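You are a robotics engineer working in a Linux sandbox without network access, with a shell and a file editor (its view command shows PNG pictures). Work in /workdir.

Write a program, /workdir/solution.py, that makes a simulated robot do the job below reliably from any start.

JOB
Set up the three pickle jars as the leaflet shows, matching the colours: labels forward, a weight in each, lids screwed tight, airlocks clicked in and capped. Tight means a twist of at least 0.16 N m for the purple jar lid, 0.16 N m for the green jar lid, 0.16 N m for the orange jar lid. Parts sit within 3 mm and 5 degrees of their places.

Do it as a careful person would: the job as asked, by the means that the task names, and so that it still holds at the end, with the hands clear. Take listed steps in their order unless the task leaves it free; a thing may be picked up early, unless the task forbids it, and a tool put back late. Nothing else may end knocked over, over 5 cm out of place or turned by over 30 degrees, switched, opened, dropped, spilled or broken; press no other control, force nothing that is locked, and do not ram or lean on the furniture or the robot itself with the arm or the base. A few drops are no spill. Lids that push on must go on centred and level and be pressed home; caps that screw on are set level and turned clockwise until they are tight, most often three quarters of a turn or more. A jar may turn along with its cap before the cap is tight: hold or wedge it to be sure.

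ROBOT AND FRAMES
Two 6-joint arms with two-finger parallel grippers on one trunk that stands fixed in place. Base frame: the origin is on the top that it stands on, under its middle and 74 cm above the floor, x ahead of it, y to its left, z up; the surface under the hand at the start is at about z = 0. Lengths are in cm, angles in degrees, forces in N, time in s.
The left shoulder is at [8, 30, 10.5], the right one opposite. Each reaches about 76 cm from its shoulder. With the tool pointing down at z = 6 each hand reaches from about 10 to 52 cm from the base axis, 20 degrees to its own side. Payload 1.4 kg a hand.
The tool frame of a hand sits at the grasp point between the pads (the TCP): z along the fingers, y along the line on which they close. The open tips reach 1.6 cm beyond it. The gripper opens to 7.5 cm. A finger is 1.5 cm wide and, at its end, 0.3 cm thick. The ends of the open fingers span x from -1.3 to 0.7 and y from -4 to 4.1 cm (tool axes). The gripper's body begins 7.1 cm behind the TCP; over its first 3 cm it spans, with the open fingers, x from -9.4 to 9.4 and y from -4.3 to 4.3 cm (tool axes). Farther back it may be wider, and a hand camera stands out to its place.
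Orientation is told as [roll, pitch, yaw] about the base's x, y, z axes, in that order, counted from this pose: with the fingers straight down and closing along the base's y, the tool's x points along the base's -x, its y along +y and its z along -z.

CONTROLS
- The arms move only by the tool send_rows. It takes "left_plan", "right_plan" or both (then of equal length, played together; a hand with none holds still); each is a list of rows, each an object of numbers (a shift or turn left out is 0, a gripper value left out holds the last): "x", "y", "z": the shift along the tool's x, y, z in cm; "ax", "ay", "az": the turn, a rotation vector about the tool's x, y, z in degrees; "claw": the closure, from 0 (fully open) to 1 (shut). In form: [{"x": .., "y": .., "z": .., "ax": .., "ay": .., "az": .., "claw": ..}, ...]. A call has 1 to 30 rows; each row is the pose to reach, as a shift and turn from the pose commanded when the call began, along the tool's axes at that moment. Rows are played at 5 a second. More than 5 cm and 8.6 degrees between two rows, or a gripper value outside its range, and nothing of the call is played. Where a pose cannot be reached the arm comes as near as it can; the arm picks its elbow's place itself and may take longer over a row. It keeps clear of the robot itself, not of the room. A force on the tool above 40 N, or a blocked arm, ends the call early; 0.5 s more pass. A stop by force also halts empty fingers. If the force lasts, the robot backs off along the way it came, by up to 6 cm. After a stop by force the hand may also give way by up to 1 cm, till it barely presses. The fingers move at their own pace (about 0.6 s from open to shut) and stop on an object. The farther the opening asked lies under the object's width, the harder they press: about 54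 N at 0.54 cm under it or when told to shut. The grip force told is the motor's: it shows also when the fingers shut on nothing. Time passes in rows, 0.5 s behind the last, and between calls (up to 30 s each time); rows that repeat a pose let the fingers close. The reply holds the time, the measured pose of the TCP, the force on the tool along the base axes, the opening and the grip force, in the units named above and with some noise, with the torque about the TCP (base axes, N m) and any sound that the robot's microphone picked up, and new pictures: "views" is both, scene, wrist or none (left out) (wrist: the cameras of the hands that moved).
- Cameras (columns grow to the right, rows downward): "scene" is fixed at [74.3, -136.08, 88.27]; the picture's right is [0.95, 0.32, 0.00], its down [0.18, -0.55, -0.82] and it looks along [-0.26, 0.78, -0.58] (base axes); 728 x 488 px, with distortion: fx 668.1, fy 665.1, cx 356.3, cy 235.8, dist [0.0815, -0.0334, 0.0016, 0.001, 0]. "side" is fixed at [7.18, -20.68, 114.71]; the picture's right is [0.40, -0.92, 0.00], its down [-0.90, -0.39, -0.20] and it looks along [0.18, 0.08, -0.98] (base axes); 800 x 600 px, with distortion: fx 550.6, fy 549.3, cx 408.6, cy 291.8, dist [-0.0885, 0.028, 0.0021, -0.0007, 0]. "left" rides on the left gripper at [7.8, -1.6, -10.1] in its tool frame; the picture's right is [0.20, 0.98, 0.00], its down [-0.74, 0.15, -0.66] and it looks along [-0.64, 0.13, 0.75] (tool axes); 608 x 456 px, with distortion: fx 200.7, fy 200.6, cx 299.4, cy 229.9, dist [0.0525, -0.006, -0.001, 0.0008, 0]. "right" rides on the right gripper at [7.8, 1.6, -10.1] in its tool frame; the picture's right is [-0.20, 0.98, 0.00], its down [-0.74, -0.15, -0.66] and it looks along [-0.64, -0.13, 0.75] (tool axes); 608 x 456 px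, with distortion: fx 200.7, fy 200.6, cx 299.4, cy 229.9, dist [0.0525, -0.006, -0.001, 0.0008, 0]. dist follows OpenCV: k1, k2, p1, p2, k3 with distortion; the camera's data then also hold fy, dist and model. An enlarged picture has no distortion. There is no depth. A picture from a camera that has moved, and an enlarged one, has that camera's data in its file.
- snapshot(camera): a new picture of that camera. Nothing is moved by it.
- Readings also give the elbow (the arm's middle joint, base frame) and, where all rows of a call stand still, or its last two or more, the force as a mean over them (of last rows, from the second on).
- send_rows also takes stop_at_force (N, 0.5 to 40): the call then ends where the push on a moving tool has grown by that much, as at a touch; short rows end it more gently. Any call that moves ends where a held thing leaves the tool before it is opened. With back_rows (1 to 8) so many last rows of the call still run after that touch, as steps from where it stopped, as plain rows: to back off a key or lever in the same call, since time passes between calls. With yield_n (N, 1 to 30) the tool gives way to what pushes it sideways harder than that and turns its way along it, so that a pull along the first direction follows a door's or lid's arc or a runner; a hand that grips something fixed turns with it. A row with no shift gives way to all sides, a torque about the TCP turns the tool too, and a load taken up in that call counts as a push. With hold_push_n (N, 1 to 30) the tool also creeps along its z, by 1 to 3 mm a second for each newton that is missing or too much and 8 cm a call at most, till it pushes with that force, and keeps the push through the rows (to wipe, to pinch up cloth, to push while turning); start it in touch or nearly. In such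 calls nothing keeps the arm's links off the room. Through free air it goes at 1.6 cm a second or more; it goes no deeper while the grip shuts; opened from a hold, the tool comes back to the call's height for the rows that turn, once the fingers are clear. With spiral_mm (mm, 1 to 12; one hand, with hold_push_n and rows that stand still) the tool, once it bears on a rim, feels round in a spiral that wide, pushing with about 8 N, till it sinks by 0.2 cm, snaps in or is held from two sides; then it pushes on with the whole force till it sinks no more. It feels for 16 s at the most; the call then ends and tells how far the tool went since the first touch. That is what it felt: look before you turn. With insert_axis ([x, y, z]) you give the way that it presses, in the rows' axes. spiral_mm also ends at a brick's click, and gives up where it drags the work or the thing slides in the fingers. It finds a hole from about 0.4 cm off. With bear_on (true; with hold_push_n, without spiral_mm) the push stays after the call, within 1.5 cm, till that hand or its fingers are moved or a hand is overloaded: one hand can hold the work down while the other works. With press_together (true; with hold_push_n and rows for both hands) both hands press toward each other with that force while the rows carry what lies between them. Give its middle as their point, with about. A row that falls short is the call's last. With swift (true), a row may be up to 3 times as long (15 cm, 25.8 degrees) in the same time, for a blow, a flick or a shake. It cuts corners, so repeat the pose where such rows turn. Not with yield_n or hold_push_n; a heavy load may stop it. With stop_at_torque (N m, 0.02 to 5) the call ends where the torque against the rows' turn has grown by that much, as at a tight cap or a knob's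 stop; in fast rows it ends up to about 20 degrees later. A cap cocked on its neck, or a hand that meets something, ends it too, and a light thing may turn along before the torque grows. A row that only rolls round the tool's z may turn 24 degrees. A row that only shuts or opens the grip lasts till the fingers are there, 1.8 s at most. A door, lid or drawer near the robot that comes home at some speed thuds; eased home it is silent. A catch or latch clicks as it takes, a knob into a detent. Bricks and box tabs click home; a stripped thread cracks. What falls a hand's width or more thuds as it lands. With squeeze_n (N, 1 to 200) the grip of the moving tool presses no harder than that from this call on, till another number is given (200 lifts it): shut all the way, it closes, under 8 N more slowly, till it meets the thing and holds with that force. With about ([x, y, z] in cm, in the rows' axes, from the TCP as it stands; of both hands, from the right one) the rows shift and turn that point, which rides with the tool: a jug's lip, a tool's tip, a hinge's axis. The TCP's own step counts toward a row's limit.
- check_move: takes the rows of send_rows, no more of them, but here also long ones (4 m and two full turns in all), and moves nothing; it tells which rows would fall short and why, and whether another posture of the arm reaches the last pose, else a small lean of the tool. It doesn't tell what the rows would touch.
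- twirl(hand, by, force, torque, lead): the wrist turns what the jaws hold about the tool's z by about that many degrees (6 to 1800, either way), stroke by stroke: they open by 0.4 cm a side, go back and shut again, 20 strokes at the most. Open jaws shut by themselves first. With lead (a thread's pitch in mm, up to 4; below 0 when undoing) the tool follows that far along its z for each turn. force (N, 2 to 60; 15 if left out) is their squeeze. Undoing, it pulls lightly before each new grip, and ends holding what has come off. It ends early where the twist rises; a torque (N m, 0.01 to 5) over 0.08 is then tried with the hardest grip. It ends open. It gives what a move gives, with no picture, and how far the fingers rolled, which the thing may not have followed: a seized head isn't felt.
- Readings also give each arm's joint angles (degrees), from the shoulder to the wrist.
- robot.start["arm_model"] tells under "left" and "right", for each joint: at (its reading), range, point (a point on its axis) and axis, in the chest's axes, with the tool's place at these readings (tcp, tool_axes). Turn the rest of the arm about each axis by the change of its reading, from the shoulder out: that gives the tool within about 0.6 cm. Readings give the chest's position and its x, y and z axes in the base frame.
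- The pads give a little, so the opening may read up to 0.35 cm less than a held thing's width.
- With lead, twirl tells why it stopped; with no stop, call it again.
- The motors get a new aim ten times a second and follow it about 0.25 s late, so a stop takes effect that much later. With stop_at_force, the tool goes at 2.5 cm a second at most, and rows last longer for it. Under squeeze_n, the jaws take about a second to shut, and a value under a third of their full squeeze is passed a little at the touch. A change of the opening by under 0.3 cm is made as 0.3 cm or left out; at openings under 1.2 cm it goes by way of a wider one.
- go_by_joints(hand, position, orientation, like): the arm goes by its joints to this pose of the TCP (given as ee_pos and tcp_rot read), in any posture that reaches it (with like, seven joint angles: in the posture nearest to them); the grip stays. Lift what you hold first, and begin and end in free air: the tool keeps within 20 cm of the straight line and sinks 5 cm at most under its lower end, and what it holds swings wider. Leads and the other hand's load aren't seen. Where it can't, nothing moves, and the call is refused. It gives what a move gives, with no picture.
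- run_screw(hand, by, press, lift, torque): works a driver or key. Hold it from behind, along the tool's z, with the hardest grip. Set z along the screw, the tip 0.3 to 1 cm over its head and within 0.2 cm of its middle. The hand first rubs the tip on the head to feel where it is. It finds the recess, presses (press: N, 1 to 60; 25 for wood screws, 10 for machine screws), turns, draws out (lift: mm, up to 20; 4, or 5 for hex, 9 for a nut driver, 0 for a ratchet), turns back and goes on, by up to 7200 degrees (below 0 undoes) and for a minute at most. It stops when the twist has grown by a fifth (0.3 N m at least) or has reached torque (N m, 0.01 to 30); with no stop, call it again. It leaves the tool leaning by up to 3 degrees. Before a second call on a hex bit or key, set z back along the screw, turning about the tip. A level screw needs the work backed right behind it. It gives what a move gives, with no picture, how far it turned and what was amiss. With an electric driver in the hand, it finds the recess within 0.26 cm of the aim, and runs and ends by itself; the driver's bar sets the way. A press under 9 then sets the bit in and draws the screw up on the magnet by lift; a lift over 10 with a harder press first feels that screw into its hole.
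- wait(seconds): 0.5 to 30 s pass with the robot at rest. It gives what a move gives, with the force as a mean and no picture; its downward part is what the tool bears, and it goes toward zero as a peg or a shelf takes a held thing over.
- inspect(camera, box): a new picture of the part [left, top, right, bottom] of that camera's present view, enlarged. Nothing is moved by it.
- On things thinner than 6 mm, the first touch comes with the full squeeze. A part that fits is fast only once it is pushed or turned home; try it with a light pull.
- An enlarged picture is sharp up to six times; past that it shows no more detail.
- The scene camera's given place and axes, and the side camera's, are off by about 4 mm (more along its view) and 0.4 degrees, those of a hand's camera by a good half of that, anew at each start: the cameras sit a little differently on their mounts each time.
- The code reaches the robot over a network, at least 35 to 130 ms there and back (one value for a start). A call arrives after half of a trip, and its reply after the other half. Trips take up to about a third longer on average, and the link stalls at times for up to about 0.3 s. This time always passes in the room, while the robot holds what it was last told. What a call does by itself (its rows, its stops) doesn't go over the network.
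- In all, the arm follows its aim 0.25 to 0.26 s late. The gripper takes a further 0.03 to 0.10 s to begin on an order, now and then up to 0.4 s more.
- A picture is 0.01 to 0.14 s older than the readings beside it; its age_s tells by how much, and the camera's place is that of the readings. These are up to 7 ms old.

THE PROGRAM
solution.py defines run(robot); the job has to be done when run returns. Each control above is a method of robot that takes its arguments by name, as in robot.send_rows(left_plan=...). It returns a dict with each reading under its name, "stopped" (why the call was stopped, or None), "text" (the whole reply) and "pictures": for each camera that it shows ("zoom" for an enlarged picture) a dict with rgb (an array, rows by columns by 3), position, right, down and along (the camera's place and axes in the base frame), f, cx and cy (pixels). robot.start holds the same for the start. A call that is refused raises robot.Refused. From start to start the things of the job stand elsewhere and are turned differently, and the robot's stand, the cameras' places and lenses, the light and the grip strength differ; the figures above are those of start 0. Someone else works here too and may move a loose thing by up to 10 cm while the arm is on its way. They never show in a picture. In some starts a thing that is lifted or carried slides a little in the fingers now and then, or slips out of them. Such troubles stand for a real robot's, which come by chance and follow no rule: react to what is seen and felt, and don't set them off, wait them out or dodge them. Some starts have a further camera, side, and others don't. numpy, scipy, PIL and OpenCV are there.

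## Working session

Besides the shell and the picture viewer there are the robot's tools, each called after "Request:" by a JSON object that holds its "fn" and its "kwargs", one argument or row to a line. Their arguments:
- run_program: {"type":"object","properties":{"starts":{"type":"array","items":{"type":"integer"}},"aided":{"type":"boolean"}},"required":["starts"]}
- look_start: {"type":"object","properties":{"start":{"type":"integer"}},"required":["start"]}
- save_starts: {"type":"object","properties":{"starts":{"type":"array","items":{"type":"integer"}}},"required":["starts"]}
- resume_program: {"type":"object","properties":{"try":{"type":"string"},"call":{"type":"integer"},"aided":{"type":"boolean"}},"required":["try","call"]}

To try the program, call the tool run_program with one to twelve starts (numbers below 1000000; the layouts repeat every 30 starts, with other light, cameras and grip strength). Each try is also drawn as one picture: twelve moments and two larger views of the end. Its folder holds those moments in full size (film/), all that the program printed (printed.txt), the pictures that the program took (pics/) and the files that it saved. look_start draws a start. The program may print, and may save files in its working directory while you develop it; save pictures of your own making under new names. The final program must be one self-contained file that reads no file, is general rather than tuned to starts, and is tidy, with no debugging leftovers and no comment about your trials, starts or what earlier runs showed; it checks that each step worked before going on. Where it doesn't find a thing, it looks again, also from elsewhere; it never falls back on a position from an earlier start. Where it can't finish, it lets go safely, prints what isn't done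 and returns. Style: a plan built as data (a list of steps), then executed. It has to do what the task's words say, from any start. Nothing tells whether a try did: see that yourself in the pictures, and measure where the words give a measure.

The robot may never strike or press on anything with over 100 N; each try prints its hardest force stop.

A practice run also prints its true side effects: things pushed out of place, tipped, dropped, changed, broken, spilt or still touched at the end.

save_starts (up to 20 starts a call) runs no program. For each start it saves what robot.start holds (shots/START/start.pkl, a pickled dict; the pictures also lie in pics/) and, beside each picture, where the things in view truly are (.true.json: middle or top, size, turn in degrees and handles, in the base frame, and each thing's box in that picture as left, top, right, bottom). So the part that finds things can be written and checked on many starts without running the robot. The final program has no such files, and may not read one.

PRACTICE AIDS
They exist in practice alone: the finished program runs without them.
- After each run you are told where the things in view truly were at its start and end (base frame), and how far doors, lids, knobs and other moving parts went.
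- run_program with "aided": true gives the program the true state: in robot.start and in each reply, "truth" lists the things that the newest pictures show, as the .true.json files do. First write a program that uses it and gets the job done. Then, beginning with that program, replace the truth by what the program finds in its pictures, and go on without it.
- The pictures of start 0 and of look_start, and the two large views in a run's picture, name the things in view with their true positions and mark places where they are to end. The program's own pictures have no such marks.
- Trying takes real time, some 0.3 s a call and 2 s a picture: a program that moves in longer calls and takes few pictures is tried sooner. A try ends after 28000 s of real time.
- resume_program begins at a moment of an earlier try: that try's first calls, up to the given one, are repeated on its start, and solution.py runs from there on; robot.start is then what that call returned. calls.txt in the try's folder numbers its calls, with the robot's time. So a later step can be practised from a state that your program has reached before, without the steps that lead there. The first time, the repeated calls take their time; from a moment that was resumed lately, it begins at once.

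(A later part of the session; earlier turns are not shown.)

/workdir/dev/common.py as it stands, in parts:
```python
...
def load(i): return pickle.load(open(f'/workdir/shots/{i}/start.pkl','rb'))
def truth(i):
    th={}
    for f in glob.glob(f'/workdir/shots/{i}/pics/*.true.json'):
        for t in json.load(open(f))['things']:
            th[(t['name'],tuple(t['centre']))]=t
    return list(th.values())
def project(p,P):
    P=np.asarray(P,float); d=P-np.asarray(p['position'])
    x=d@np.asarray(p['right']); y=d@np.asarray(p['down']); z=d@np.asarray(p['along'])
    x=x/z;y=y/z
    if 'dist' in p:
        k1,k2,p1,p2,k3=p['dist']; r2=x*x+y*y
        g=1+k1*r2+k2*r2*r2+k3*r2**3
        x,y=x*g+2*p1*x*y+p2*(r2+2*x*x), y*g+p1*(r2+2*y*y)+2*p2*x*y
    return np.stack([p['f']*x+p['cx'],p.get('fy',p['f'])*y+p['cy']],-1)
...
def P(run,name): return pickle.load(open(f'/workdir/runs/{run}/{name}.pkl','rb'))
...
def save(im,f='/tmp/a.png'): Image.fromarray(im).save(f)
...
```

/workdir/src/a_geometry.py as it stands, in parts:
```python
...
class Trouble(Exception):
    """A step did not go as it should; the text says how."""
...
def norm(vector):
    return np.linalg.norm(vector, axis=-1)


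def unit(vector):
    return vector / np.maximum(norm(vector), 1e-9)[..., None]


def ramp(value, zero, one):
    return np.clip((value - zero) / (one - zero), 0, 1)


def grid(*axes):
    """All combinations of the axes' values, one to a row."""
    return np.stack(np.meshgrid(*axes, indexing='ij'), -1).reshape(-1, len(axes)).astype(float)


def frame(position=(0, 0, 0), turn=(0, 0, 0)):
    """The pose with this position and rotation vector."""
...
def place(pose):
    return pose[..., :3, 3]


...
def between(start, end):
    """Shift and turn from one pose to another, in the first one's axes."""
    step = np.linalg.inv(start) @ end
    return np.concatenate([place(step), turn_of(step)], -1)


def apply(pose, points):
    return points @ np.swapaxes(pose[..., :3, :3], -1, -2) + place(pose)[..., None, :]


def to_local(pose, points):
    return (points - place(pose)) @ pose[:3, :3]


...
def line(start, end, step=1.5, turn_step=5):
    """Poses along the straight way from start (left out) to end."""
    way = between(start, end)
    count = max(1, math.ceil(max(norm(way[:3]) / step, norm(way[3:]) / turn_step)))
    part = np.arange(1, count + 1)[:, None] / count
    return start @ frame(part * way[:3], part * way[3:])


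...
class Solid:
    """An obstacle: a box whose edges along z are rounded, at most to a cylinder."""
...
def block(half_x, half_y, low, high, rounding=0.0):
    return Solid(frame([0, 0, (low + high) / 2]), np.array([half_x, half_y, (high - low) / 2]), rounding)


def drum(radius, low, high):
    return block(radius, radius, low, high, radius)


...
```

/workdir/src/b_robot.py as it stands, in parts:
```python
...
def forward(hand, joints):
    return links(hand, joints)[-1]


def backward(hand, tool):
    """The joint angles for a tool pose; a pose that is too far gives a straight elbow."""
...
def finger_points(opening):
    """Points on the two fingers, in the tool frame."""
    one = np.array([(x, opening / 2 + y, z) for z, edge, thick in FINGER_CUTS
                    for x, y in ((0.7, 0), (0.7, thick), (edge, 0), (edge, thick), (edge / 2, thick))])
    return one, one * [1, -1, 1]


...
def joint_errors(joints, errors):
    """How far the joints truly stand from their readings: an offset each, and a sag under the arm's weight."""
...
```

View /tmp/a.png

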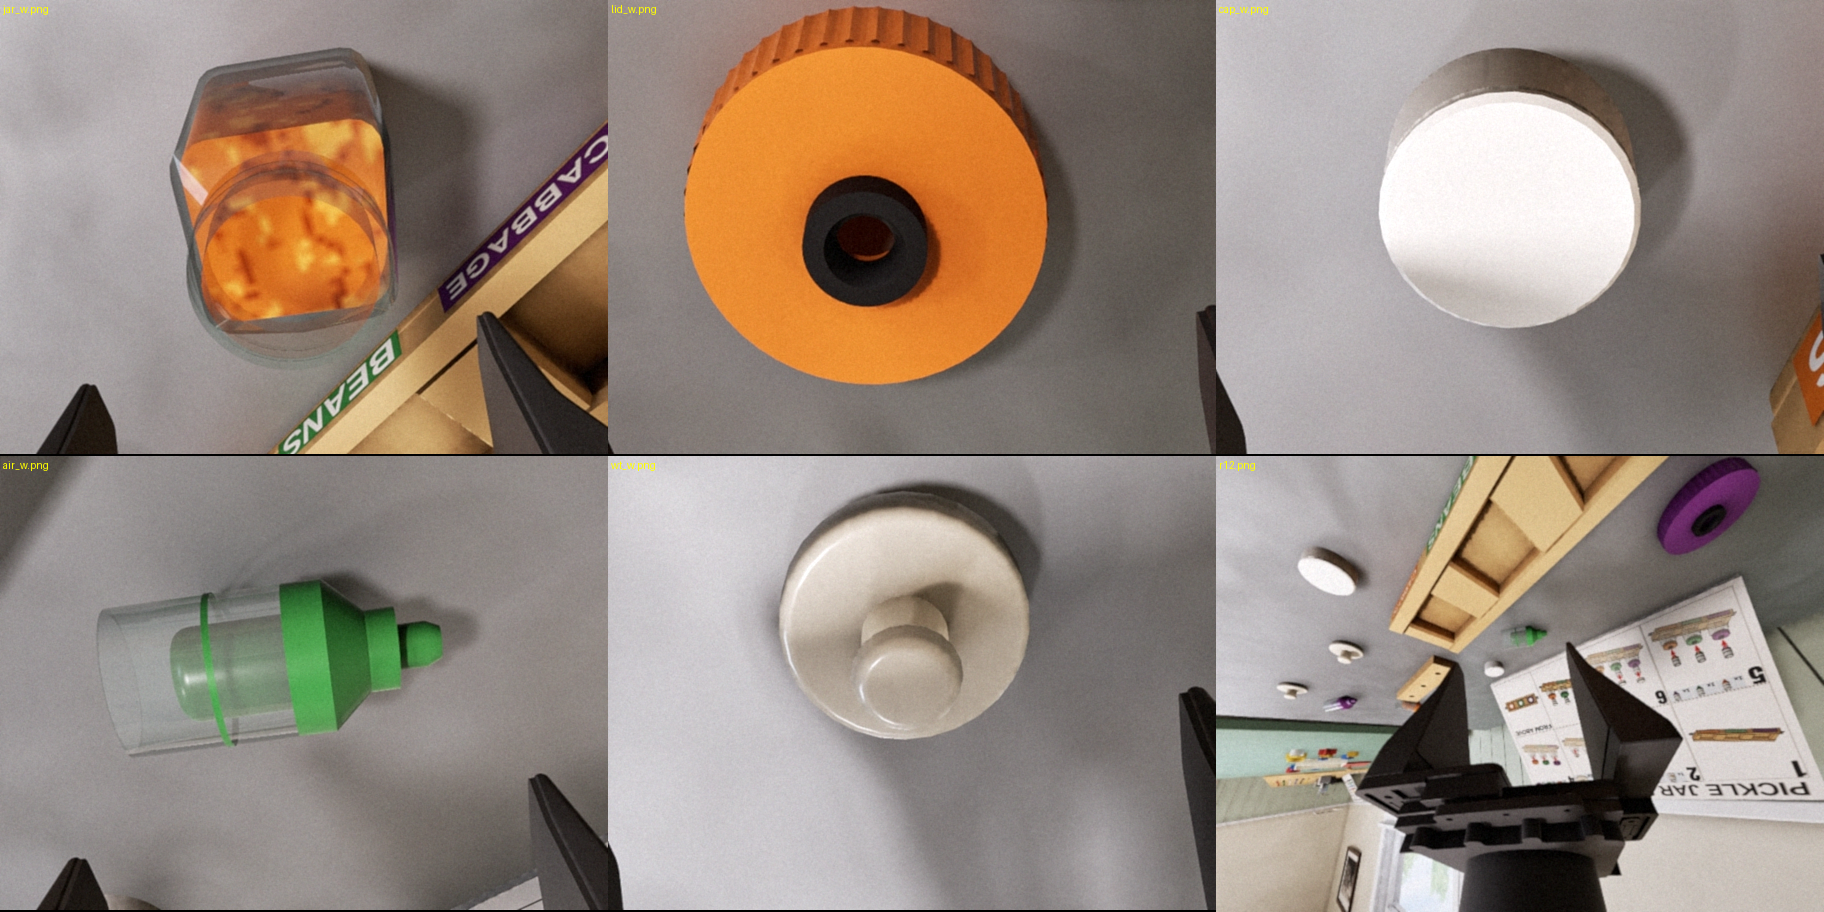

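```bash
cd /workdir/src && cat > c_things.py <<'EOF'
# ---------------------------------------------------------------- the things

COLOURS = ('purple', 'green', 'orange')
POCKET_X = {'purple': -10.0, 'green': 0.0, 'orange': 10.0}
POCKET_FLOOR, RACK_TOP = 0.8, 2.5


def rings(*cuts):
    """Points on circles (radius, z) about the z axis."""
    around = np.linspace(0, 2 * np.pi, 48, endpoint=False)
    return np.vstack([np.c_[r * np.cos(around), r * np.sin(around), np.full(48, z)] for r, z in cuts])


def slab(xs, ys, zs):
    """Points along the long edges of a box."""
    return grid(np.linspace(*xs, 16), ys, zs)


def rounded_square(half, rounding, zs):
    return np.vstack([rings(*((rounding, z) for z in zs)) + corner
                      for corner in grid((-1, 1), (-1, 1), (0,)) * (half - rounding)])


@dataclass
class Shape:
    """A kind of thing. Its origin is the middle of its foot (an airlock's tip), with z up when it is fitted."""
    solids: list  # what it fills
    pieces: list  # convex pieces whose outlines show in a picture: (points, how the inside looks)
    middle: float = 0.0  # z of its middle
    grip_z: float = 0.0  # z at which the fingers take it
    grip_width: float = 0.0
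    seat: float = 0.0  # z of its origin over the table when it is fitted


BOARD = frame([0, -9.3, 0], [-30, 0, 0])
SHAPES = {
    'jar': Shape([block(2.8, 2.8, 0, 7.2, 0.5), drum(2.55, 7.2, 9.4)],
                 [(rounded_square(2.6, 0.5, (0.3, 6.4)), 'pickles')], 4.0, 4.8, 5.6, POCKET_FLOOR),
    'weight': Shape([drum(1.9, 0, 0.8), drum(0.8, 0.8, 2.45)],
                    [(rings((1.8, 0), (1.9, 0.15), (1.9, 0.65), (1.8, 0.8)), 'pale'),
                     (rings((0.65, 1.85), (0.8, 2.05), (0.8, 2.3), (0.65, 2.45)), 'pale')], 1.0, 2.0, 1.6, 7.2),
    'lid': Shape([drum(2.95, 0, 1.8), drum(1.0, 1.8, 2.4)],
                 [(rings((2.93, 0), (2.93, 1.65), (2.88, 1.8)), 'paint'), (rings((1.0, 1.8), (1.0, 2.4)), 'dark')],
                 1.2, 1.35, 5.8, 8.7),
    'airlock': Shape([drum(0.45, 0, 0.9), drum(0.9, 0.9, 1.7), drum(1.5, 1.7, 6.7)],
                     [(rings((0.28, 0), (0.42, 0.35), (0.42, 0.72)), 'paint'), (rings((0.78, 0.9), (0.78, 1.5)), 'paint'),
                      (rings((0.78, 1.5), (1.48, 2.3), (1.48, 3.1)), 'paint'), (rings((1.48, 4.55), (1.48, 4.7)), 'thin paint')],
                     3.35, 4.2, 2.96, 10.2),
    'cap': Shape([drum(1.9, 0, 1.6)],
                 [(rings((1.88, 0), (1.88, 1.5), (1.8, 1.6)), 'pale'), (rings((1.82, 1.58)), 'bright')],
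                 0.8, 1.35, 3.76, 15.5),
    'rack': Shape([block(15, 4.5, 0, RACK_TOP), block(17.5, 1.3, 0, 0.5)],
                  [(slab((-15, 15), (side * 2.9, side * 4.5), (0, RACK_TOP)), 'wood') for side in (-1, 1)]
                  + [(slab((-14.8, 14.8), (-3, 3), (0, RACK_TOP)), 'wood')]
                  + [(slab((x - 3.08, x + 3.08), (-3.08, 3.08), (RACK_TOP,)), 'hollow') for x in POCKET_X.values()], 1.2),
    'stand': Shape([block(9.5, 2.2, 0, 1.8)], [(slab((-9.5, 9.5), (-2.2, 2.2), (0, 1.8)), 'wood')], 0.9),
    'leaflet': Shape([Solid(BOARD @ frame([0, 5, 15]), np.array([21, 5, 15.5]))],
                     [(apply(BOARD, slab((-21, 21), (0,), (0, 30.4))), 'bright')], 13.0),
}


@dataclass(eq=False)
class Thing:
    kind: str
    colour: str
    pose: np.ndarray
    pocket: str = None  # the colour of the jar that it has been fitted to
    labels: np.ndarray = field(default_factory=lambda: np.zeros(4))  # how much each face of a jar looks labelled

    def __str__(self):
        return f'{self.colour or ""} {self.kind}'.strip()

    @property
    def shape(self):
        return SHAPES[self.kind]

    @property
    def middle(self):
        return place(self.pose) + self.shape.middle * self.pose[:3, 2]

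    def solids(self, pose=None):
        return [solid.at(self.pose if pose is None else pose) for solid in self.shape.solids]

    def points(self, pose=None):
        return np.vstack([solid.points() for solid in self.solids(pose)])


EOF
cat > d_vision.py <<'EOF'
# ---------------------------------------------------------------- measuring in pictures

def tint(rgb, colour):
    """How surely (0 to 1) the pixels have this colour."""
    r, g, b = np.moveaxis(rgb, -1, 0)
    top = rgb.max(-1) + 12
    if colour == 'purple':
        return ramp((np.minimum(r, 1.5 * b) - g) / top, 0.08, 0.25) * ramp((b - g) / top, 0.02, 0.1)
    if colour == 'green':
        return ramp((g - b) / top, 0.12, 0.28) * ramp((g - r) / top, -0.06, 0.03)
    if colour == 'orange':
        return ramp((r - g) / top, 0.18, 0.34) * ramp((g - b) / top, 0.05, 0.18)
    return ramp((r - b) / top, 0.14, 0.32) * ramp((r - g) / top, 0.02, 0.08) * ramp((g - b) / top, 0.04, 0.14)


def edge_likeness(look, colour, inner, outer):
    """How well (0 to 1) the colours inside and outside an edge suit a piece with this look."""
    light = (inner.sum(-1) + 20) / (outer.sum(-1) + 20)
    grey = ramp(np.ptp(inner, axis=-1) / (inner.max(-1) + 12), 0.35, 0.2)
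    if look in ('paint', 'pickles', 'wood'):
        colour = 'wood' if look == 'wood' else colour
        return ramp(tint(inner, colour) - tint(outer, colour), 0.15, 0.6)
    if look == 'thin paint':
        return 0.5 * ramp(tint(inner, colour) - tint(outer, colour), 0.1, 0.5)
    if look == 'dark':
        return tint(outer, colour) * ramp(light, 0.87, 0.6)
    if look == 'hollow':
        return 0.5 * tint(outer, 'wood') * ramp(light, 0.92, 0.7)
    if look == 'bright':
        return grey * ramp(light, 1.02, 1.15)
    return grey * (0.3 + 0.7 * ramp(light, 0.9, 1.15))


def camera_pose(picture):
    u, _, v = np.linalg.svd(np.column_stack([picture['right'], picture['down'], picture['along']]))
    pose = frame(picture['position'])
    pose[:3, :3] = u @ v
    return pose


class View:
    """A picture with its camera's pose and lens, and the convex point sets that hide parts of it."""

    def __init__(self, picture, pose, balance, screens=()):
        self.image = cv2.GaussianBlur(picture['rgb'].astype(np.float32), (0, 0), 0.7) * np.float32(balance)
        self.size = np.array(self.image.shape[1::-1])
        self.focal = np.array([picture['f'], picture.get('fy', picture['f'])])
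        self.centre = np.array([picture['cx'], picture['cy']])
        self.lens = picture.get('dist', (0, 0, 0, 0))[:4]
        self.pose = pose
        self.screens = list(screens)

    def depth(self, points):
        return (points - place(self.pose)) @ self.pose[:3, 2]

    def flat(self, points):
        local = to_local(self.pose, points)
        return local[..., :2] / np.maximum(local[..., 2:], 0.05)

    def pixel(self, points):
        x, y = np.moveaxis(self.flat(points), -1, 0)
        k1, k2, p1, p2 = self.lens
        r2 = np.minimum(x * x + y * y, 4)
        scale = 1 + k1 * r2 + k2 * r2 * r2
        bent = [x * scale + 2 * p1 * x * y + p2 * (r2 + 2 * x * x), y * scale + p1 * (r2 + 2 * y * y) + 2 * p2 * x * y]
        return np.stack(bent, -1) * self.focal + self.centre

    def shows(self, pixels, margin=3):
        return ((pixels >= margin) & (pixels <= self.size - 1 - margin)).all(-1)

    def sample(self, pixels, image=None):
        image = self.image if image is None else image
        where = pixels.astype(np.float32).reshape(len(pixels), -1, 2)
        values = cv2.remap(image, where, None, cv2.INTER_LINEAR, borderMode=cv2.BORDER_REPLICATE)
        return values.reshape(pixels.shape[:-1] + image.shape[2:])

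    def hull(self, points):
        """The points that make the outline of a convex set, in order."""
        points = points[self.depth(points) > 0.8]
        if len(points) < 3:
            return points[:0]
        return points[cv2.convexHull(self.flat(points).astype(np.float32), returnPoints=False)[:, 0]]

    def covers(self, hull, points, margin):
        """Which points appear inside an outline, or within a margin (as an angle in radians) of it."""
        if len(hull) < 3:
            return np.zeros(len(points), bool)
        corners = self.flat(hull)
        outward = unit(np.roll(corners, -1, 0) - corners)[:, ::-1] * [1, -1]
        return (self.flat(points) @ outward.T - (corners * outward).sum(1) < margin).all(1)

    def hides(self, points, margin=0.012):
        hidden = np.zeros(len(points), bool)
        distance = norm(points - place(self.pose))
        for screen in self.screens:
            hidden |= self.covers(self.hull(screen), points, margin) & (distance > norm(screen - place(self.pose)).min())
        return hidden


def outline(view, shape, pose):
    """The visible outline of a shape: its points, their tangents, and the pieces they belong to."""
    hulls = [view.hull(apply(pose, points)) for points, _ in shape.pieces]
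    spacing = max(0.06, 2.5 * norm(place(pose) - place(view.pose)) / view.focal[0])
    parts = [np.zeros((0, 7))]
    for index, hull in enumerate(hulls):
        if len(hull) < 3:
            continue
        sides = np.roll(hull, -1, 0) - hull
        ends = np.cumsum(norm(sides))
        along = np.arange(spacing / 2, ends[-1], spacing)
        side = np.searchsorted(ends, along)
        tangents = unit(sides[side])
        points = hull[side] + sides[side] - tangents * (ends[side] - along)[:, None]
        keep = view.shows(view.pixel(points))
        for other, (_, look) in enumerate(shape.pieces):
            if other != index and look == shape.pieces[index][1] and look not in ('pale', 'hollow'):
                keep &= ~view.covers(hulls[other], points, -0.001)
        parts.append(np.c_[points, tangents, np.full(len(points), index)][keep])
    edges = np.vstack(parts)
    edges = edges[~view.hides(edges[:, :3])]
    return edges[:, :3], edges[:, 3:6], edges[:, 6]


def edges_across(view, thing, pixels, outward, pieces, reach):
    """The offsets and scores of the edges that lie on short lines across an outline."""
    steps = np.arange(-reach - 4, reach + 5)
    lines = pixels[:, None] + steps[:, None] * outward[:, None]
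    along = outward[:, None, ::-1] * [1.5, -1.5]
    colours = sum(view.sample(lines + k * along) for k in (-1, 0, 1)) / 3
    slope = norm(colours[:, 2:] - colours[:, :-2])
    before, peak, after = slope[:, 2:-4], slope[:, 3:-3], slope[:, 4:-2]
    inner, outer = (colours[:, 1:-7] + colours[:, 2:-6]) / 2, (colours[:, 6:-2] + colours[:, 7:-1]) / 2
    scores = ramp(peak, 3, 16) * (peak > before) * (peak >= after) * view.shows(lines[:, 4:-4])
    for index, (_, look) in enumerate(thing.shape.pieces):
        own = pieces == index
        scores[own] *= edge_likeness(look, thing.colour, inner[own], outer[own])
    offsets = steps[4:-4] + 0.5 * (before - after) / np.minimum(before - 2 * peak + after, -1e-6)
    return np.where(scores > 0, offsets, 0), scores


@dataclass
class Fit:
    pose: np.ndarray
    quality: float  # the share of the visible outline that lies on a suitable edge
    seen: int  # how many points of the outline were in sight
    amounts: np.ndarray
    covariance: np.ndarray


def fit(view, thing, start, freedom, reaches=(20, 10, 5, 3)):
    """Move a thing from a start pose until its outline lies on the picture's edges.

    The columns of freedom are the shifts and turns (in the start's axes) that are one standard deviation.
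    """
    count = freedom.shape[1]

    def pose_at(amounts):
        step = amounts @ freedom.T
        return start @ frame(step[..., :3], step[..., 3:])

    amounts, weights, stiffness = np.zeros(count), np.zeros(1), np.eye(count)
    for reach in reaches:
        pose = pose_at(amounts)
        points, tangents, pieces = outline(view, thing.shape, pose)
        if len(points) < 12:
            return Fit(start, 0.0, 0, np.zeros(count), np.eye(count))
        pixels = view.pixel(points)
        outward = unit(view.pixel(points + 0.01 * tangents) - pixels)[:, ::-1] * [1, -1]
        offsets, scores = edges_across(view, thing, pixels, outward, pieces, reach)
        nudged = apply(pose_at(amounts + 1e-3 * np.eye(count)), to_local(pose, points))
        slopes = ((view.pixel(nudged) - pixels) * outward).sum(-1).T / 1e-3
        change = np.zeros(count)
        for blur in np.repeat(np.geomspace(reach / 2, max(reach / 6, 0.7), 4), 4):
            misses = offsets - (slopes @ change)[:, None]
            pulls = scores * np.exp(-0.5 * (misses / blur) ** 2)
            total = pulls.sum(1)
            weights = total / (total + 0.05)
            weighted = slopes.T * weights / (4 * blur * blur)
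            stiffness = weighted @ slopes + np.eye(count)
            change += np.linalg.solve(stiffness, weighted @ ((pulls * misses).sum(1) / (total + 1e-9)) - amounts - change)
        amounts = amounts + change
    return Fit(pose_at(amounts), weights.mean(), len(weights), amounts, np.linalg.inv(stiffness))


def freedom(pose, about, axes, shifts, turns):
    """Freedom for a fit: spreads of shifts along the given axes, and of turns round them at a point."""
    axes, lever = pose[:3, :3].T @ axes, to_local(pose, about)
    turning = axes * turns
    return np.block([[axes * shifts, np.radians(np.cross(lever, turning.T).T)], [np.zeros((3, 3)), turning]])


class Calibration:
    """A Kalman filter over both arms' errors and the rack's place, fed with pictures of the rack."""

    def __init__(self, mounts):
        self.mounts = mounts
        self.state = np.zeros(2 * len(ERROR_SPREAD) + 3)
        self.covariance = np.diag(np.square(2 * ERROR_SPREAD + [1.5, 1.5, 3.0]))

    def errors(self, hand, state=None):
        first = len(ERROR_SPREAD) * (hand == 'right')
        return (self.state if state is None else state)[..., first:first + len(ERROR_SPREAD)]

    def tool(self, hand, reading, state=None):
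        """Where the tool truly is when it reads so."""
        joints = backward(hand, reading)
        return forward(hand, joints + joint_errors(joints, self.errors(hand, state)))

    def joints(self, hand, tool):
        """The joint readings at which the tool truly is there."""
        joints = backward(hand, tool)
        return joints - joint_errors(joints, self.errors(hand))

    def camera(self, hand, reading, state=None):
        errors = self.errors(hand, state)
        return self.tool(hand, reading, state) @ frame(errors[..., 12:15], errors[..., 15:]) @ self.mounts[hand]

    def rack(self, state=None):
        x, y, yaw = np.moveaxis((self.state if state is None else state)[..., -3:], -1, 0)
        return frame(np.stack([x, y, 0 * x], -1), yaw[..., None] * Z)

    def learn(self, hand, reading, view, rack):
        """Take in a picture. Returns the rack's pose as this arm has to aim at it from here, or None."""
        states = self.state + 1e-3 * np.vstack([np.zeros(len(self.state)), np.eye(len(self.state))])
        seen = np.linalg.inv(self.camera(hand, reading, states)) @ self.rack(states)
        slopes = between(seen[0], seen[1:]).T / 1e-3
        start = view.pose @ seen[0]
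        play = freedom(start, place(view.pose), np.eye(3), [0.06] * 3, [0.2] * 3)
        spread = np.linalg.cholesky(slopes @ self.covariance @ slopes.T + play @ play.T)
        pixels = 2.5 * view.focal[0] * math.sqrt(np.square(spread[:3]).sum()) / norm(place(seen[0]))
        found = fit(view, rack, start, spread, search_reaches(pixels))
        if found.quality < 0.45 or found.seen < 40:
            return None
        gain = self.covariance @ slopes.T @ np.linalg.inv(spread).T
        self.state = self.state + gain @ found.amounts
        self.covariance = self.covariance + gain @ (found.covariance - np.eye(6)) @ gain.T
        return self.camera(hand, reading) @ np.linalg.inv(view.pose) @ found.pose


def search_reaches(pixels):
    """Ever shorter search lines for a fit whose start may be so many pixels off."""
    return [reach for reach in (48, 32, 20, 20, 10) if reach < 1.6 * pixels] + [6, 4, 3]


EOF
cat > /workdir/dev/build.sh <<'EOF'
#!/bin/bash
cd /workdir/src; cat [a-z]_*.py > /workdir/dev/jars.py
EOF
chmod +x /workdir/dev/build.sh; /workdir/dev/build.sh
cat > /workdir/dev/dbg.py <<'EOF'
import numpy as np, cv2
import jars as J
def draw(view,thing,pose,im=None,k=1.5,col=(0,0,255)):
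    if im is None: im=cv2.resize(np.clip(view.image,0,255).astype(np.uint8),None,fx=k,fy=k,interpolation=cv2.INTER_CUBIC)
    pts,_,_=J.outline(view,thing.shape,pose)
    for p in view.pixel(pts): cv2.circle(im,tuple(int(round(c*16)) for c in (p+0.5)*k-0.5),14,col,-1,cv2.LINE_AA,4)
    return im
def tile(ims,cols):
    h=max(i.shape[0] for i in ims); w=max(i.shape[1] for i in ims)
    out=np.zeros((h*((len(ims)+cols-1)//cols),w*cols,3),np.uint8)
    for k,i in enumerate(ims): out[k//cols*h:k//cols*h+i.shape[0],k%cols*w:k%cols*w+i.shape[1]]=i
    return out
EOF
cat > /tmp/c.py <<'EOF'
import sys,time; sys.path.insert(0,'/workdir/dev')
from common import P,save,truth
from jars import *
import dbg, jars
np.set_printoptions(precision=2,suppress=True,linewidth=200)
run=sys.argv[1]
p=P(run,'r00'); mount=np.linalg.inv(p['T'])@camera_pose(p)
C=Calibration({'right':mount}); C.state[-3:]=[41.3,-24.2,-44]
rack=Thing('rack',None,C.rack())
tr=truth(0)
ims=[]
of=jars.fit
def myfit(*a,**k):
    global last; last=of(*a,**k); return last
jars.fit=myfit
def balance(rgb):
    f=rgb.reshape(-1,3)[::7].astype(float); s=np.ptp(f,axis=1)/(f.max(1)+1); m=(s<0.15)&(f.max(1)>70)&(f.max(1)<230)
    c=np.median(f[m]/f[m].mean(1,keepdims=True),0); return 1/c
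order=[24,25,26,27,12,13,14,4,5,6,20,21,22,0,1,2,3,8,9,10,11,16,17,18,19]
for k in order:
    p=P(run,f'r{k:02d}'); reading=camera_pose(p)@np.linalg.inv(mount)
    tool=C.tool('right',reading)
    scr=[apply(tool,f) for f in finger_points(7.5)]+[apply(tool,grid((-9.8,0.5),(-4.4,4.4),(-7.2,-9.3)))]
    v=View(p,C.camera('right',reading),balance(p['rgb']),scr)
    t=time.time(); loc=C.learn('right',reading,v,rack)
    d=between(C.rack(),loc) if loc is not None else None
    # lids vs truth
    v2=View(p,C.camera('right',reading),balance(p['rgb']),scr); es=[]
    for t_ in tr:
        if 'lid' in t_['name']:
            th=Thing('lid',t_['name'].split()[0],frame([*t_['centre'][:2],0]))
            f=of(v2,th,th.pose,freedom(th.pose,th.middle,np.eye(3),[1,1,0.01],[0.01]*3))
            if f.quality>0.6 and f.seen>40 and norm(th.middle-place(v.pose))<40: es.append((th.colour[0],(place(f.pose)-place(th.pose))[:2].round(2).tolist()))
    print(k,round(last.quality,2),last.seen,d,C.errors('right')[:6],es)
    if k in(24,26,13,19): ims.append(dbg.draw(v,rack,last.pose))
print(C.errors('right'),C.state[-3:]); print(np.sqrt(np.diag(C.covariance))[18:])
save(dbg.tile(ims,2))
EOF
python /tmp/c.py 005_start0
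```

```text
24 0.75 474 [-0.    0.01 -0.03 -0.01  0.   -0.  ] [-0.13 -0.19 -0.42 -0.93  0.54  0.52] [('p', [-0.06, -0.8])]
25 0.7 582 [ 0.03  0.02  0.01 -0.02 -0.05 -0.05] [-0.08 -0.27 -0.28 -1.01  0.28  2.07] [('o', [0.48, -0.34])]
26 0.78 449 [-0.04 -0.02 -0.01  0.01  0.06 -0.37] [-0.03 -0.37 -0.14 -1.15  0.36  1.07] []
27 0.66 534 [-0.01  0.01 -0.04  0.08 -0.04 -0.2 ] [-0.03 -0.19 -0.36 -1.07  0.31  0.99] []
12 0.73 388 [-0.04  0.04 -0.01 -0.    0.01  0.07] [ 0.05 -0.12 -0.4  -1.09  0.32  2.07] [('p', [0.42, -0.03])]
13 0.66 462 [ 0.02 -0.02 -0.02 -0.    0.03 -0.11] [ 0.04 -0.1  -0.54 -0.97  0.33  2.07] [('p', [0.55, -0.19]), ('o', [0.68, -0.14])]
14 0.8 343 [ 0.01 -0.05  0.03 -0.02 -0.02 -0.16] [ 0.06 -0.15 -0.45 -1.01  0.34  2.16] []
4 0.67 446 [-0.01  0.01 -0.02  0.05  0.07 -0.1 ] [ 0.07 -0.2  -0.36 -1.04  0.35  2.33] [('p', [0.49, 0.04]), ('o', [0.62, 0.13])]
5 0.7 341 [-0.04  0.02  0.02  0.1   0.14 -0.1 ] [ 0.07 -0.28 -0.27 -1.06  0.36  2.27] [('p', [0.54, 0.03]), ('o', [0.6, 0.13])]
6 0.74 388 [ 0.04  0.02 -0.04  0.15  0.02 -0.17] [ 0.06 -0.07 -0.53 -1.    0.34  2.26] [('p', [0.58, 0.04])]
20 0.82 242 [-0.07 -0.04 -0.02 -0.12  0.11  0.07] [ 0.08 -0.02 -0.6  -1.02  0.33  2.3 ] []
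21 0.76 298 [ 0.03 -0.1  -0.09 -0.21  0.02 -0.1 ] [ 0.1  -0.12 -0.53 -1.03  0.32  2.37] [('p', [0.65, -0.43])]
22 0.83 223 [-0.04 -0.02  0.02 -0.05  0.03 -0.04] [ 0.1  -0.09 -0.58 -1.02  0.33  2.39] []
0 0.75 414 [-0.   -0.03 -0.02 -0.11 -0.    0.25] [ 0.05 -0.07 -0.45 -1.18  0.32  2.33] [('p', [0.6, -0.02]), ('o', [0.65, 0.07])]
1 0.66 357 [ 0.01  0.11  0.08  0.17 -0.06  0.2 ] [ 0.08 -0.08 -0.46 -1.15  0.3   2.33] [('p', [0.72, 0.21]), ('g', [0.68, 0.1])]
2 0.75 416 [-0.03 -0.07 -0.02 -0.01  0.09 -0.17] [ 0.08 -0.06 -0.51 -1.12  0.32  2.33] [('p', [0.63, 0.1])]
3 0.73 308 [-0.06 -0.05 -0.06  0.02  0.09 -0.16] [ 0.07 -0.04 -0.53 -1.11  0.33  2.31] []
8 0.78 401 [-0.11 -0.   -0.07 -0.01  0.09  0.26] [ 0.04 -0.08 -0.33 -1.26  0.33  2.33] [('p', [0.43, -0.03])]
9 0.7 477 [ 0.    0.    0.03  0.01 -0.06  0.25] [ 0.04 -0.08 -0.33 -1.24  0.32  2.33] [('o', [0.66, -0.1])]
10 0.82 387 [-0.02 -0.12 -0.   -0.14  0.07 -0.2 ] [ 0.04 -0.1  -0.34 -1.24  0.33  2.33] []
11 0.65 438 [-0.04 -0.03 -0.08  0.05  0.04 -0.12] [ 0.04 -0.08 -0.34 -1.25  0.32  2.32] []
16 0.79 275 [-0.01 -0.08 -0.09 -0.12  0.    0.1 ] [ 0.04 -0.16 -0.2  -1.32  0.32  2.34] []
17 0.66 465 [ 0.02 -0.06 -0.01 -0.04 -0.14  0.26] [ 0.04 -0.16 -0.19 -1.3   0.31  2.34] [('p', [0.54, -0.32])]
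18 0.82 271 [-0.04 -0.08 -0.01 -0.13  0.08 -0.17] [ 0.04 -0.18 -0.17 -1.33  0.31  2.35] []
19 0.6 422 [ 0.03 -0.04 -0.04  0.01 -0.14 -0.05] [ 0.04 -0.18 -0.11 -1.35  0.29  2.37] []
[ 0.04 -0.18 -0.11 -1.35  0.29  2.37 -0.   -0.05 -0.61  0.82  0.12 -0.16 -0.07  0.27 -0.21  0.09 -0.23  0.  ] [ 40.91 -23.31 -45.21]
[0.72 0.21 0.33 0.23 0.08 0.29 0.01 0.22 0.6  0.29 0.39 0.33 0.02 0.03 0.11 0.07 0.09 0.25 0.12 0.44 0.74]
```

View /tmp/a.png

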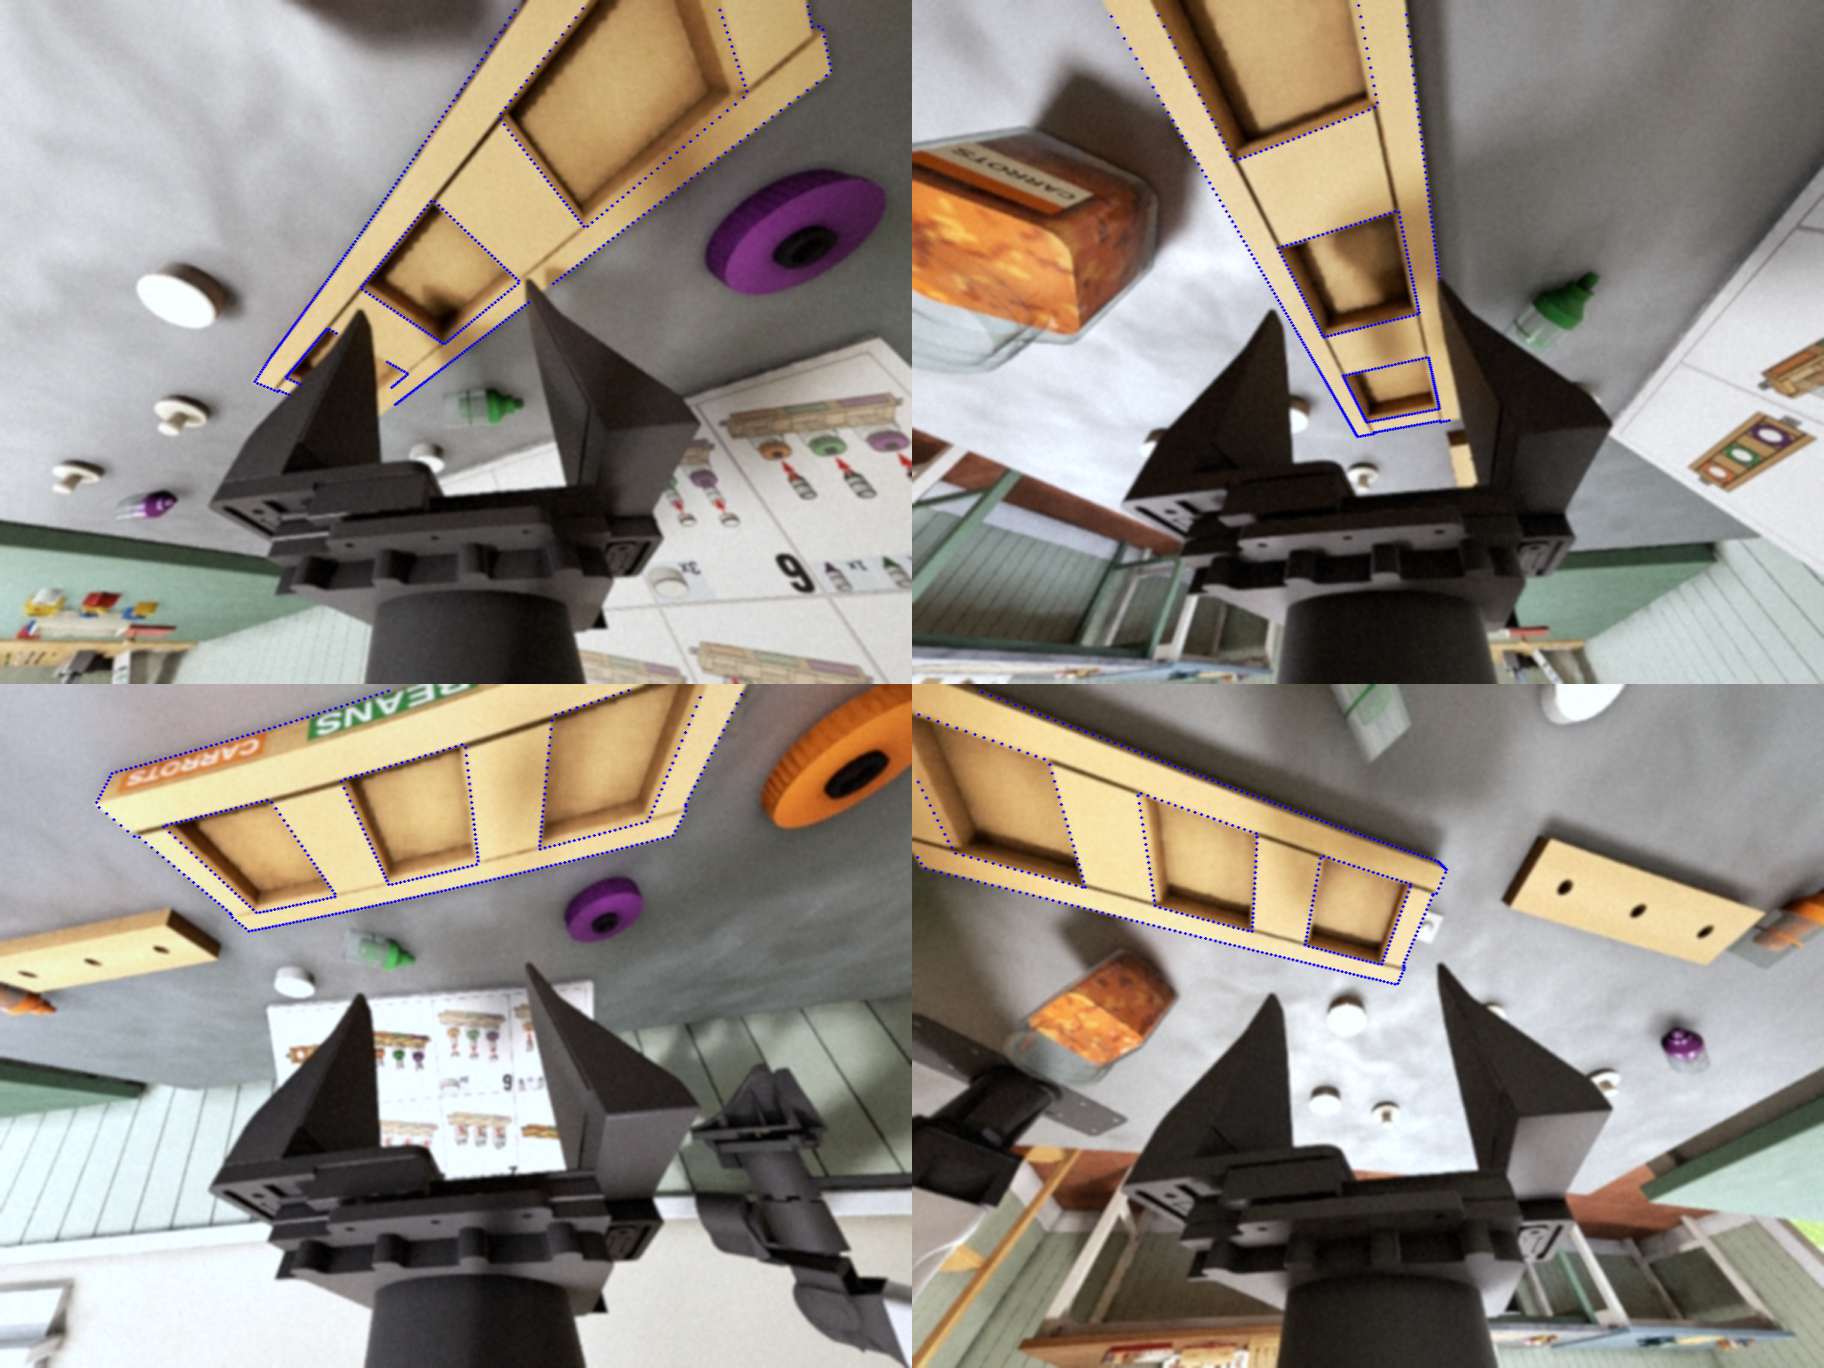

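```bash
cd /workdir/src && cat > f_arm.py <<'EOF'
# ---------------------------------------------------------------- driving an arm

ROW_KEYS = ('x', 'y', 'z', 'ax', 'ay', 'az')


def read_pose(reply, hand):
    pose = frame(reply[f'{hand}_ee_pos'])
    pose[:3, :3] = Rotation.from_euler('xyz', reply[f'{hand}_tcp_rot'], degrees=True).as_matrix()
    return pose @ FINGERS_DOWN


def white_balance(rgb):
    """Channel gains that make the picture's pale parts neutral."""
    pixels = rgb[::3, ::3].reshape(-1, 3) + 1.0
    pixels = pixels[(pixels.max(1) > 60) & (pixels.max(1) < 235)]
    gains = np.ones(3)
    for spread in (0.3, 0.15, 0.08):
        even = pixels * gains
        pale = even[np.ptp(even, axis=1) < spread * even.max(1)]
        if len(pale) > 100:
            gains /= np.median(pale / pale.mean(1, keepdims=True), 0)
    return gains


def zoom_box(view, points, margin=8):
    """The part of a picture, with the picture's proportions, that holds these points."""
    pixels = np.clip(view.pixel(points), 0, view.size)
    share = np.clip(((np.ptp(pixels, axis=0) + 2 * margin) / view.size).max(), 0.17, 1)
    corner = np.clip((pixels.min(0) + pixels.max(0) - share * view.size) / 2, 0, (1 - share) * view.size)
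    return [int(value) for value in (*corner, *(corner + share * view.size))]


class Arm:
    """One arm. Its methods take and give true tool poses; reading and aim are in the motors' terms."""

    def __init__(self, robot, hand, calibration):
        self.robot, self.hand, self.calibration = robot, hand, calibration
        self.take(robot.start)
        self.aim = self.reading
        self.picture = robot.start['pictures'][hand]
        self.balance = white_balance(self.picture['rgb'])
        calibration.mounts[hand] = np.linalg.inv(self.reading) @ camera_pose(self.picture)
        self.held = None
        self.hold = None  # the held thing's pose in the tool frame
        self.calibrated = False

    def take(self, reply):
        self.reading = read_pose(reply, self.hand)
        self.opening = reply[f'{self.hand}_grip_width']
        self.force = np.array(reply[f'{self.hand}_contact_force'])

    @property
    def tool(self):
        return self.calibration.tool(self.hand, self.reading)

    @property
    def joints(self):
        return backward(self.hand, self.reading)

    def play(self, aims, claw=None, **options):
        """Send the motors through these poses. Returns why they stopped short, or None."""
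        for first in range(0, len(aims), 30):
            part = aims[first:first + 30]
            rows = [dict(zip(ROW_KEYS, map(float, row)), **({} if claw is None else {'claw': claw}))
                    for row in between(self.aim, part)]
            self.reply = self.robot.send_rows(**{f'{self.hand}_plan': rows}, **options)
            self.take(self.reply)
            stopped = self.reply['stopped'] or ('out of reach' if 'out of reach' in self.reply['text'] else None)
            self.aim = self.reading if stopped or 'hold_push_n' in options else part[-1]
            if stopped:
                return stopped
        return None

    def aims(self, tools):
        return forward(self.hand, self.calibration.joints(self.hand, tools))

    def follow(self, tools, **options):
        """Go through these poses; the tracking error that the tool has now is taken off."""
        lag = frame(place(self.aim) - place(self.reading))
        aims = lag @ self.aims(tools)
        return self.play(np.concatenate([line(self.aim, aims[0], 3, 6), aims[1:]]), **options)

    def move(self, tool, step=1.0, **options):
        return self.follow(line(self.tool, tool, step), **options)

    def settle(self, tool, tolerance=0.05):
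        """Go to a pose close by, and correct until the readings agree with it."""
        for _ in range(6):
            if self.move(tool):
                raise Trouble('the arm was stopped while lining up')
            if norm(place(self.tool) - place(tool)) < tolerance:
                return

    def set_opening(self, width, **options):
        self.play(np.array([self.aim] * 2), claw=float(np.clip(1 - width / FULLY_OPEN, 0, 1)), **options)

    def shut(self, squeeze):
        self.play(np.array([self.aim] * 5), claw=1.0, squeeze_n=squeeze)

    def view(self, picture):
        tool = self.tool
        body = grid((-9.8, 0.5), (-4.4, 4.4), (-7.2, -9.3)), rings((3, -9), (3, -19)) - [4.4, 0, 0]
        screens = [apply(tool, points) for points in (*finger_points(self.opening), *body)]
        on_mount = np.linalg.inv(self.reading @ self.calibration.mounts[self.hand]) @ camera_pose(picture)
        return View(picture, self.calibration.camera(self.hand, self.reading) @ on_mount, self.balance, screens)

    def look(self, points=None):
        """A picture from the hand's camera; if points are given, enlarged to their part of it."""
        if points is None:
            reply = self.robot.snapshot(camera=self.hand)
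            self.take(reply)
            return self.view(reply['pictures'][self.hand])
        whole = View(self.picture, self.calibration.camera(self.hand, self.reading), self.balance)
        reply = self.robot.inspect(camera=self.hand, box=zoom_box(whole, points))
        self.take(reply)
        return self.view(reply['pictures']['zoom'])


EOF
cd /workdir; python - <<'EOF'
import sys; sys.path.insert(0,'dev')
from common import *
import numpy as np
np.set_printoptions(precision=4,suppress=True)
a=P('005_start0','lid_w_full'); b=P('005_start0','lid_w')
for p in (a,b): print({k:v for k,v in p.items() if k not in('rgb','truth','T','cmd','q')})
print(load(0).keys())
EOF
cat runs/005_start0/calls.txt | head -8; cat runs/004_start0/printed.txt | cut -c1-600 | head -40
```

```text
{'position': array([20.04, -9.11, 18.97]), 'right': array([-0.6501,  0.7598,  0.0022]), 'down': array([0.5722, 0.4878, 0.6593]), 'along': array([ 0.4998,  0.4299, -0.7518]), 'f': 200.7, 'cx': 299.4, 'cy': 229.9, 'fy': 200.6, 'dist': array([ 0.0525, -0.006 , -0.001 ,  0.0008,  0.    ]), 'model': 'radial', 'age_s': 0.025, 'cam': 'right', 'hand': 'right', 'width': 7.51}
{'position': array([20.04, -9.11, 18.97]), 'right': array([-0.6501,  0.7598,  0.0021]), 'down': array([0.5724, 0.488 , 0.659 ]), 'along': array([ 0.4996,  0.4297, -0.7521]), 'f': 1124.2, 'cx': 309.1, 'cy': 553.1, 'age_s': 0.05, 'cam': 'right', 'hand': 'right', 'width': 7.51}
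dict_keys(['stopped', 'text', 't', 'left_ee_pos', 'left_tcp_rot', 'left_contact_force', 'left_ft_torque', 'left_grip_width', 'left_finger_force', 'left_joint angles', 'left_elbow', 'right_ee_pos', 'right_tcp_rot', 'right_contact_force', 'right_ft_torque', 'right_grip_width', 'right_finger_force', 'right_joint angles', 'right_elbow', 'chest position', 'chest axes', 'pictures', 'arm_model'])
1 0.1 s inspect
2 0.5 s inspect
3 3.1 s send_rows
4 5.1 s send_rows
5 6.7 s wait
6 6.8 s inspect
7 7.2 s inspect
8 10.4 s send_rows
/workdir/runs/004_start0 True 2
g1 0.9994516372680664 2.69 times; it has an f, cx and cy of its own
g2 1.0372319221496582 4.07 times; it has an f, cx and cy of its own
g3 1.3229646682739258 3.83 times; it has an f, cx and cy of its own
g4 1.1599094867706299 1.59 times; it has an f, cx and cy of its own
{'stopped': None, 'text': 'right hand would fall short: row 1, 2 (row 1: joint 4 at its end (1 is at the shoulder); short by 5.2 cm and 0.0 degrees; no clear posture reaches the last pose from here)', 'right hand would fall short': 'row 1, 2 (row 1: joint 4 at its end (1 is at the shoulder); short by 5.2 cm and 0.0 degrees; no clear posture reaches the last pose from here)', 'truth': [{'name': 'jar of cabbage', 'centre': [8.0, 10.7, 4.7], 'size': [5.6, 5.6, 9.4], 'yaw': 140.0, 'tilt': 0, 'foot_top_z': [0.0, 9.4]}, {'name': 'pickle weight', 'centre': [53.6, -46.8, 1.2], 'size': [3.8, 3.8, 2.4],
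t: 3.4
left_ee_pos: [39.91, 29.73, 13.17]
left_tcp_rot: [-0.3, -0.3, 0.2]
left_contact_force: [0.4, 0.4, 0.0]
left_mean force: [-0.27, -0.1, -0.02]
left_ft_torque: [-0.01, -0.01, 0.03]
left_grip_width: 7.51
left_finger_force: 0.1
left_joint angles: [0.3, 24.9, 0.0, 72.5, 82.3, 89.7, 0.5]
left_elbow: [19.11, 29.92, 34.41]
right_ee_pos: [17.93, -53.15, 13.07]
right_tcp_rot: [-0.4, 0.2, -0.4]
right_contact_force: [0.6, -0.1, -0.1]
right_mean force: [-0.07, -0.15, 0.09]
right_ft_torque: [0.03, 0.01, -0.04]
right_grip_width: 0.0
right_finger_force: 42.0
right_joint angles: [-54.6, 2.3, 0.0, 101.0, 76.6, 90.4, -54.2]
right_elbow: [7.82, -32.48, 36.91]
right joints allow a turn about the tool's z of: [180.0, -60.0]
chest position: [0.01, -0.0, 10.5]
chest axes: [[1.0, 0.0, 0.0], [0.0, 1.0, 0.0], [0.0, 0.0, 1.0]]
['stopped', 'text', 't', 'left_ee_pos', 'left_tcp_rot', 'left_contact_force', 'left_mean force', 'left_ft_torque', 'left_grip_width', 'left_finger_force', 'left_joint angles', 'left_elbow', 'right_ee_pos', 'right_tcp_rot', 'right_contact_force', 'right_mean force', 'right_ft_torque', 'right_grip_width', 'right_finger_force', 'right_joint angles', 'right_elbow', "right joints allow a turn about the tool's z of", 'chest position', 'chest axes', 'truth', 'pictures']
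1.9778177738189697
g5 1.5838041305541992 1.59 times; it has an f, cx and cy of its own
t: 5.7
left_ee_pos: [39.91, 29.73, 13.17]
left_tcp_rot: [-0.3, -0.3, 0.2]
left_contact_force: [0.3, 0.6, -0.1]
left_ft_torque: [0.03, 0.01, -0.02]
left_grip_width: 7.51
left_finger_force: 0.0
left_joint angles: [0.3, 24.9, 0.0, 72.5, 82.3, 89.7, 0.5]
left_elbow: [19.11, 29.92, 34.41]
```

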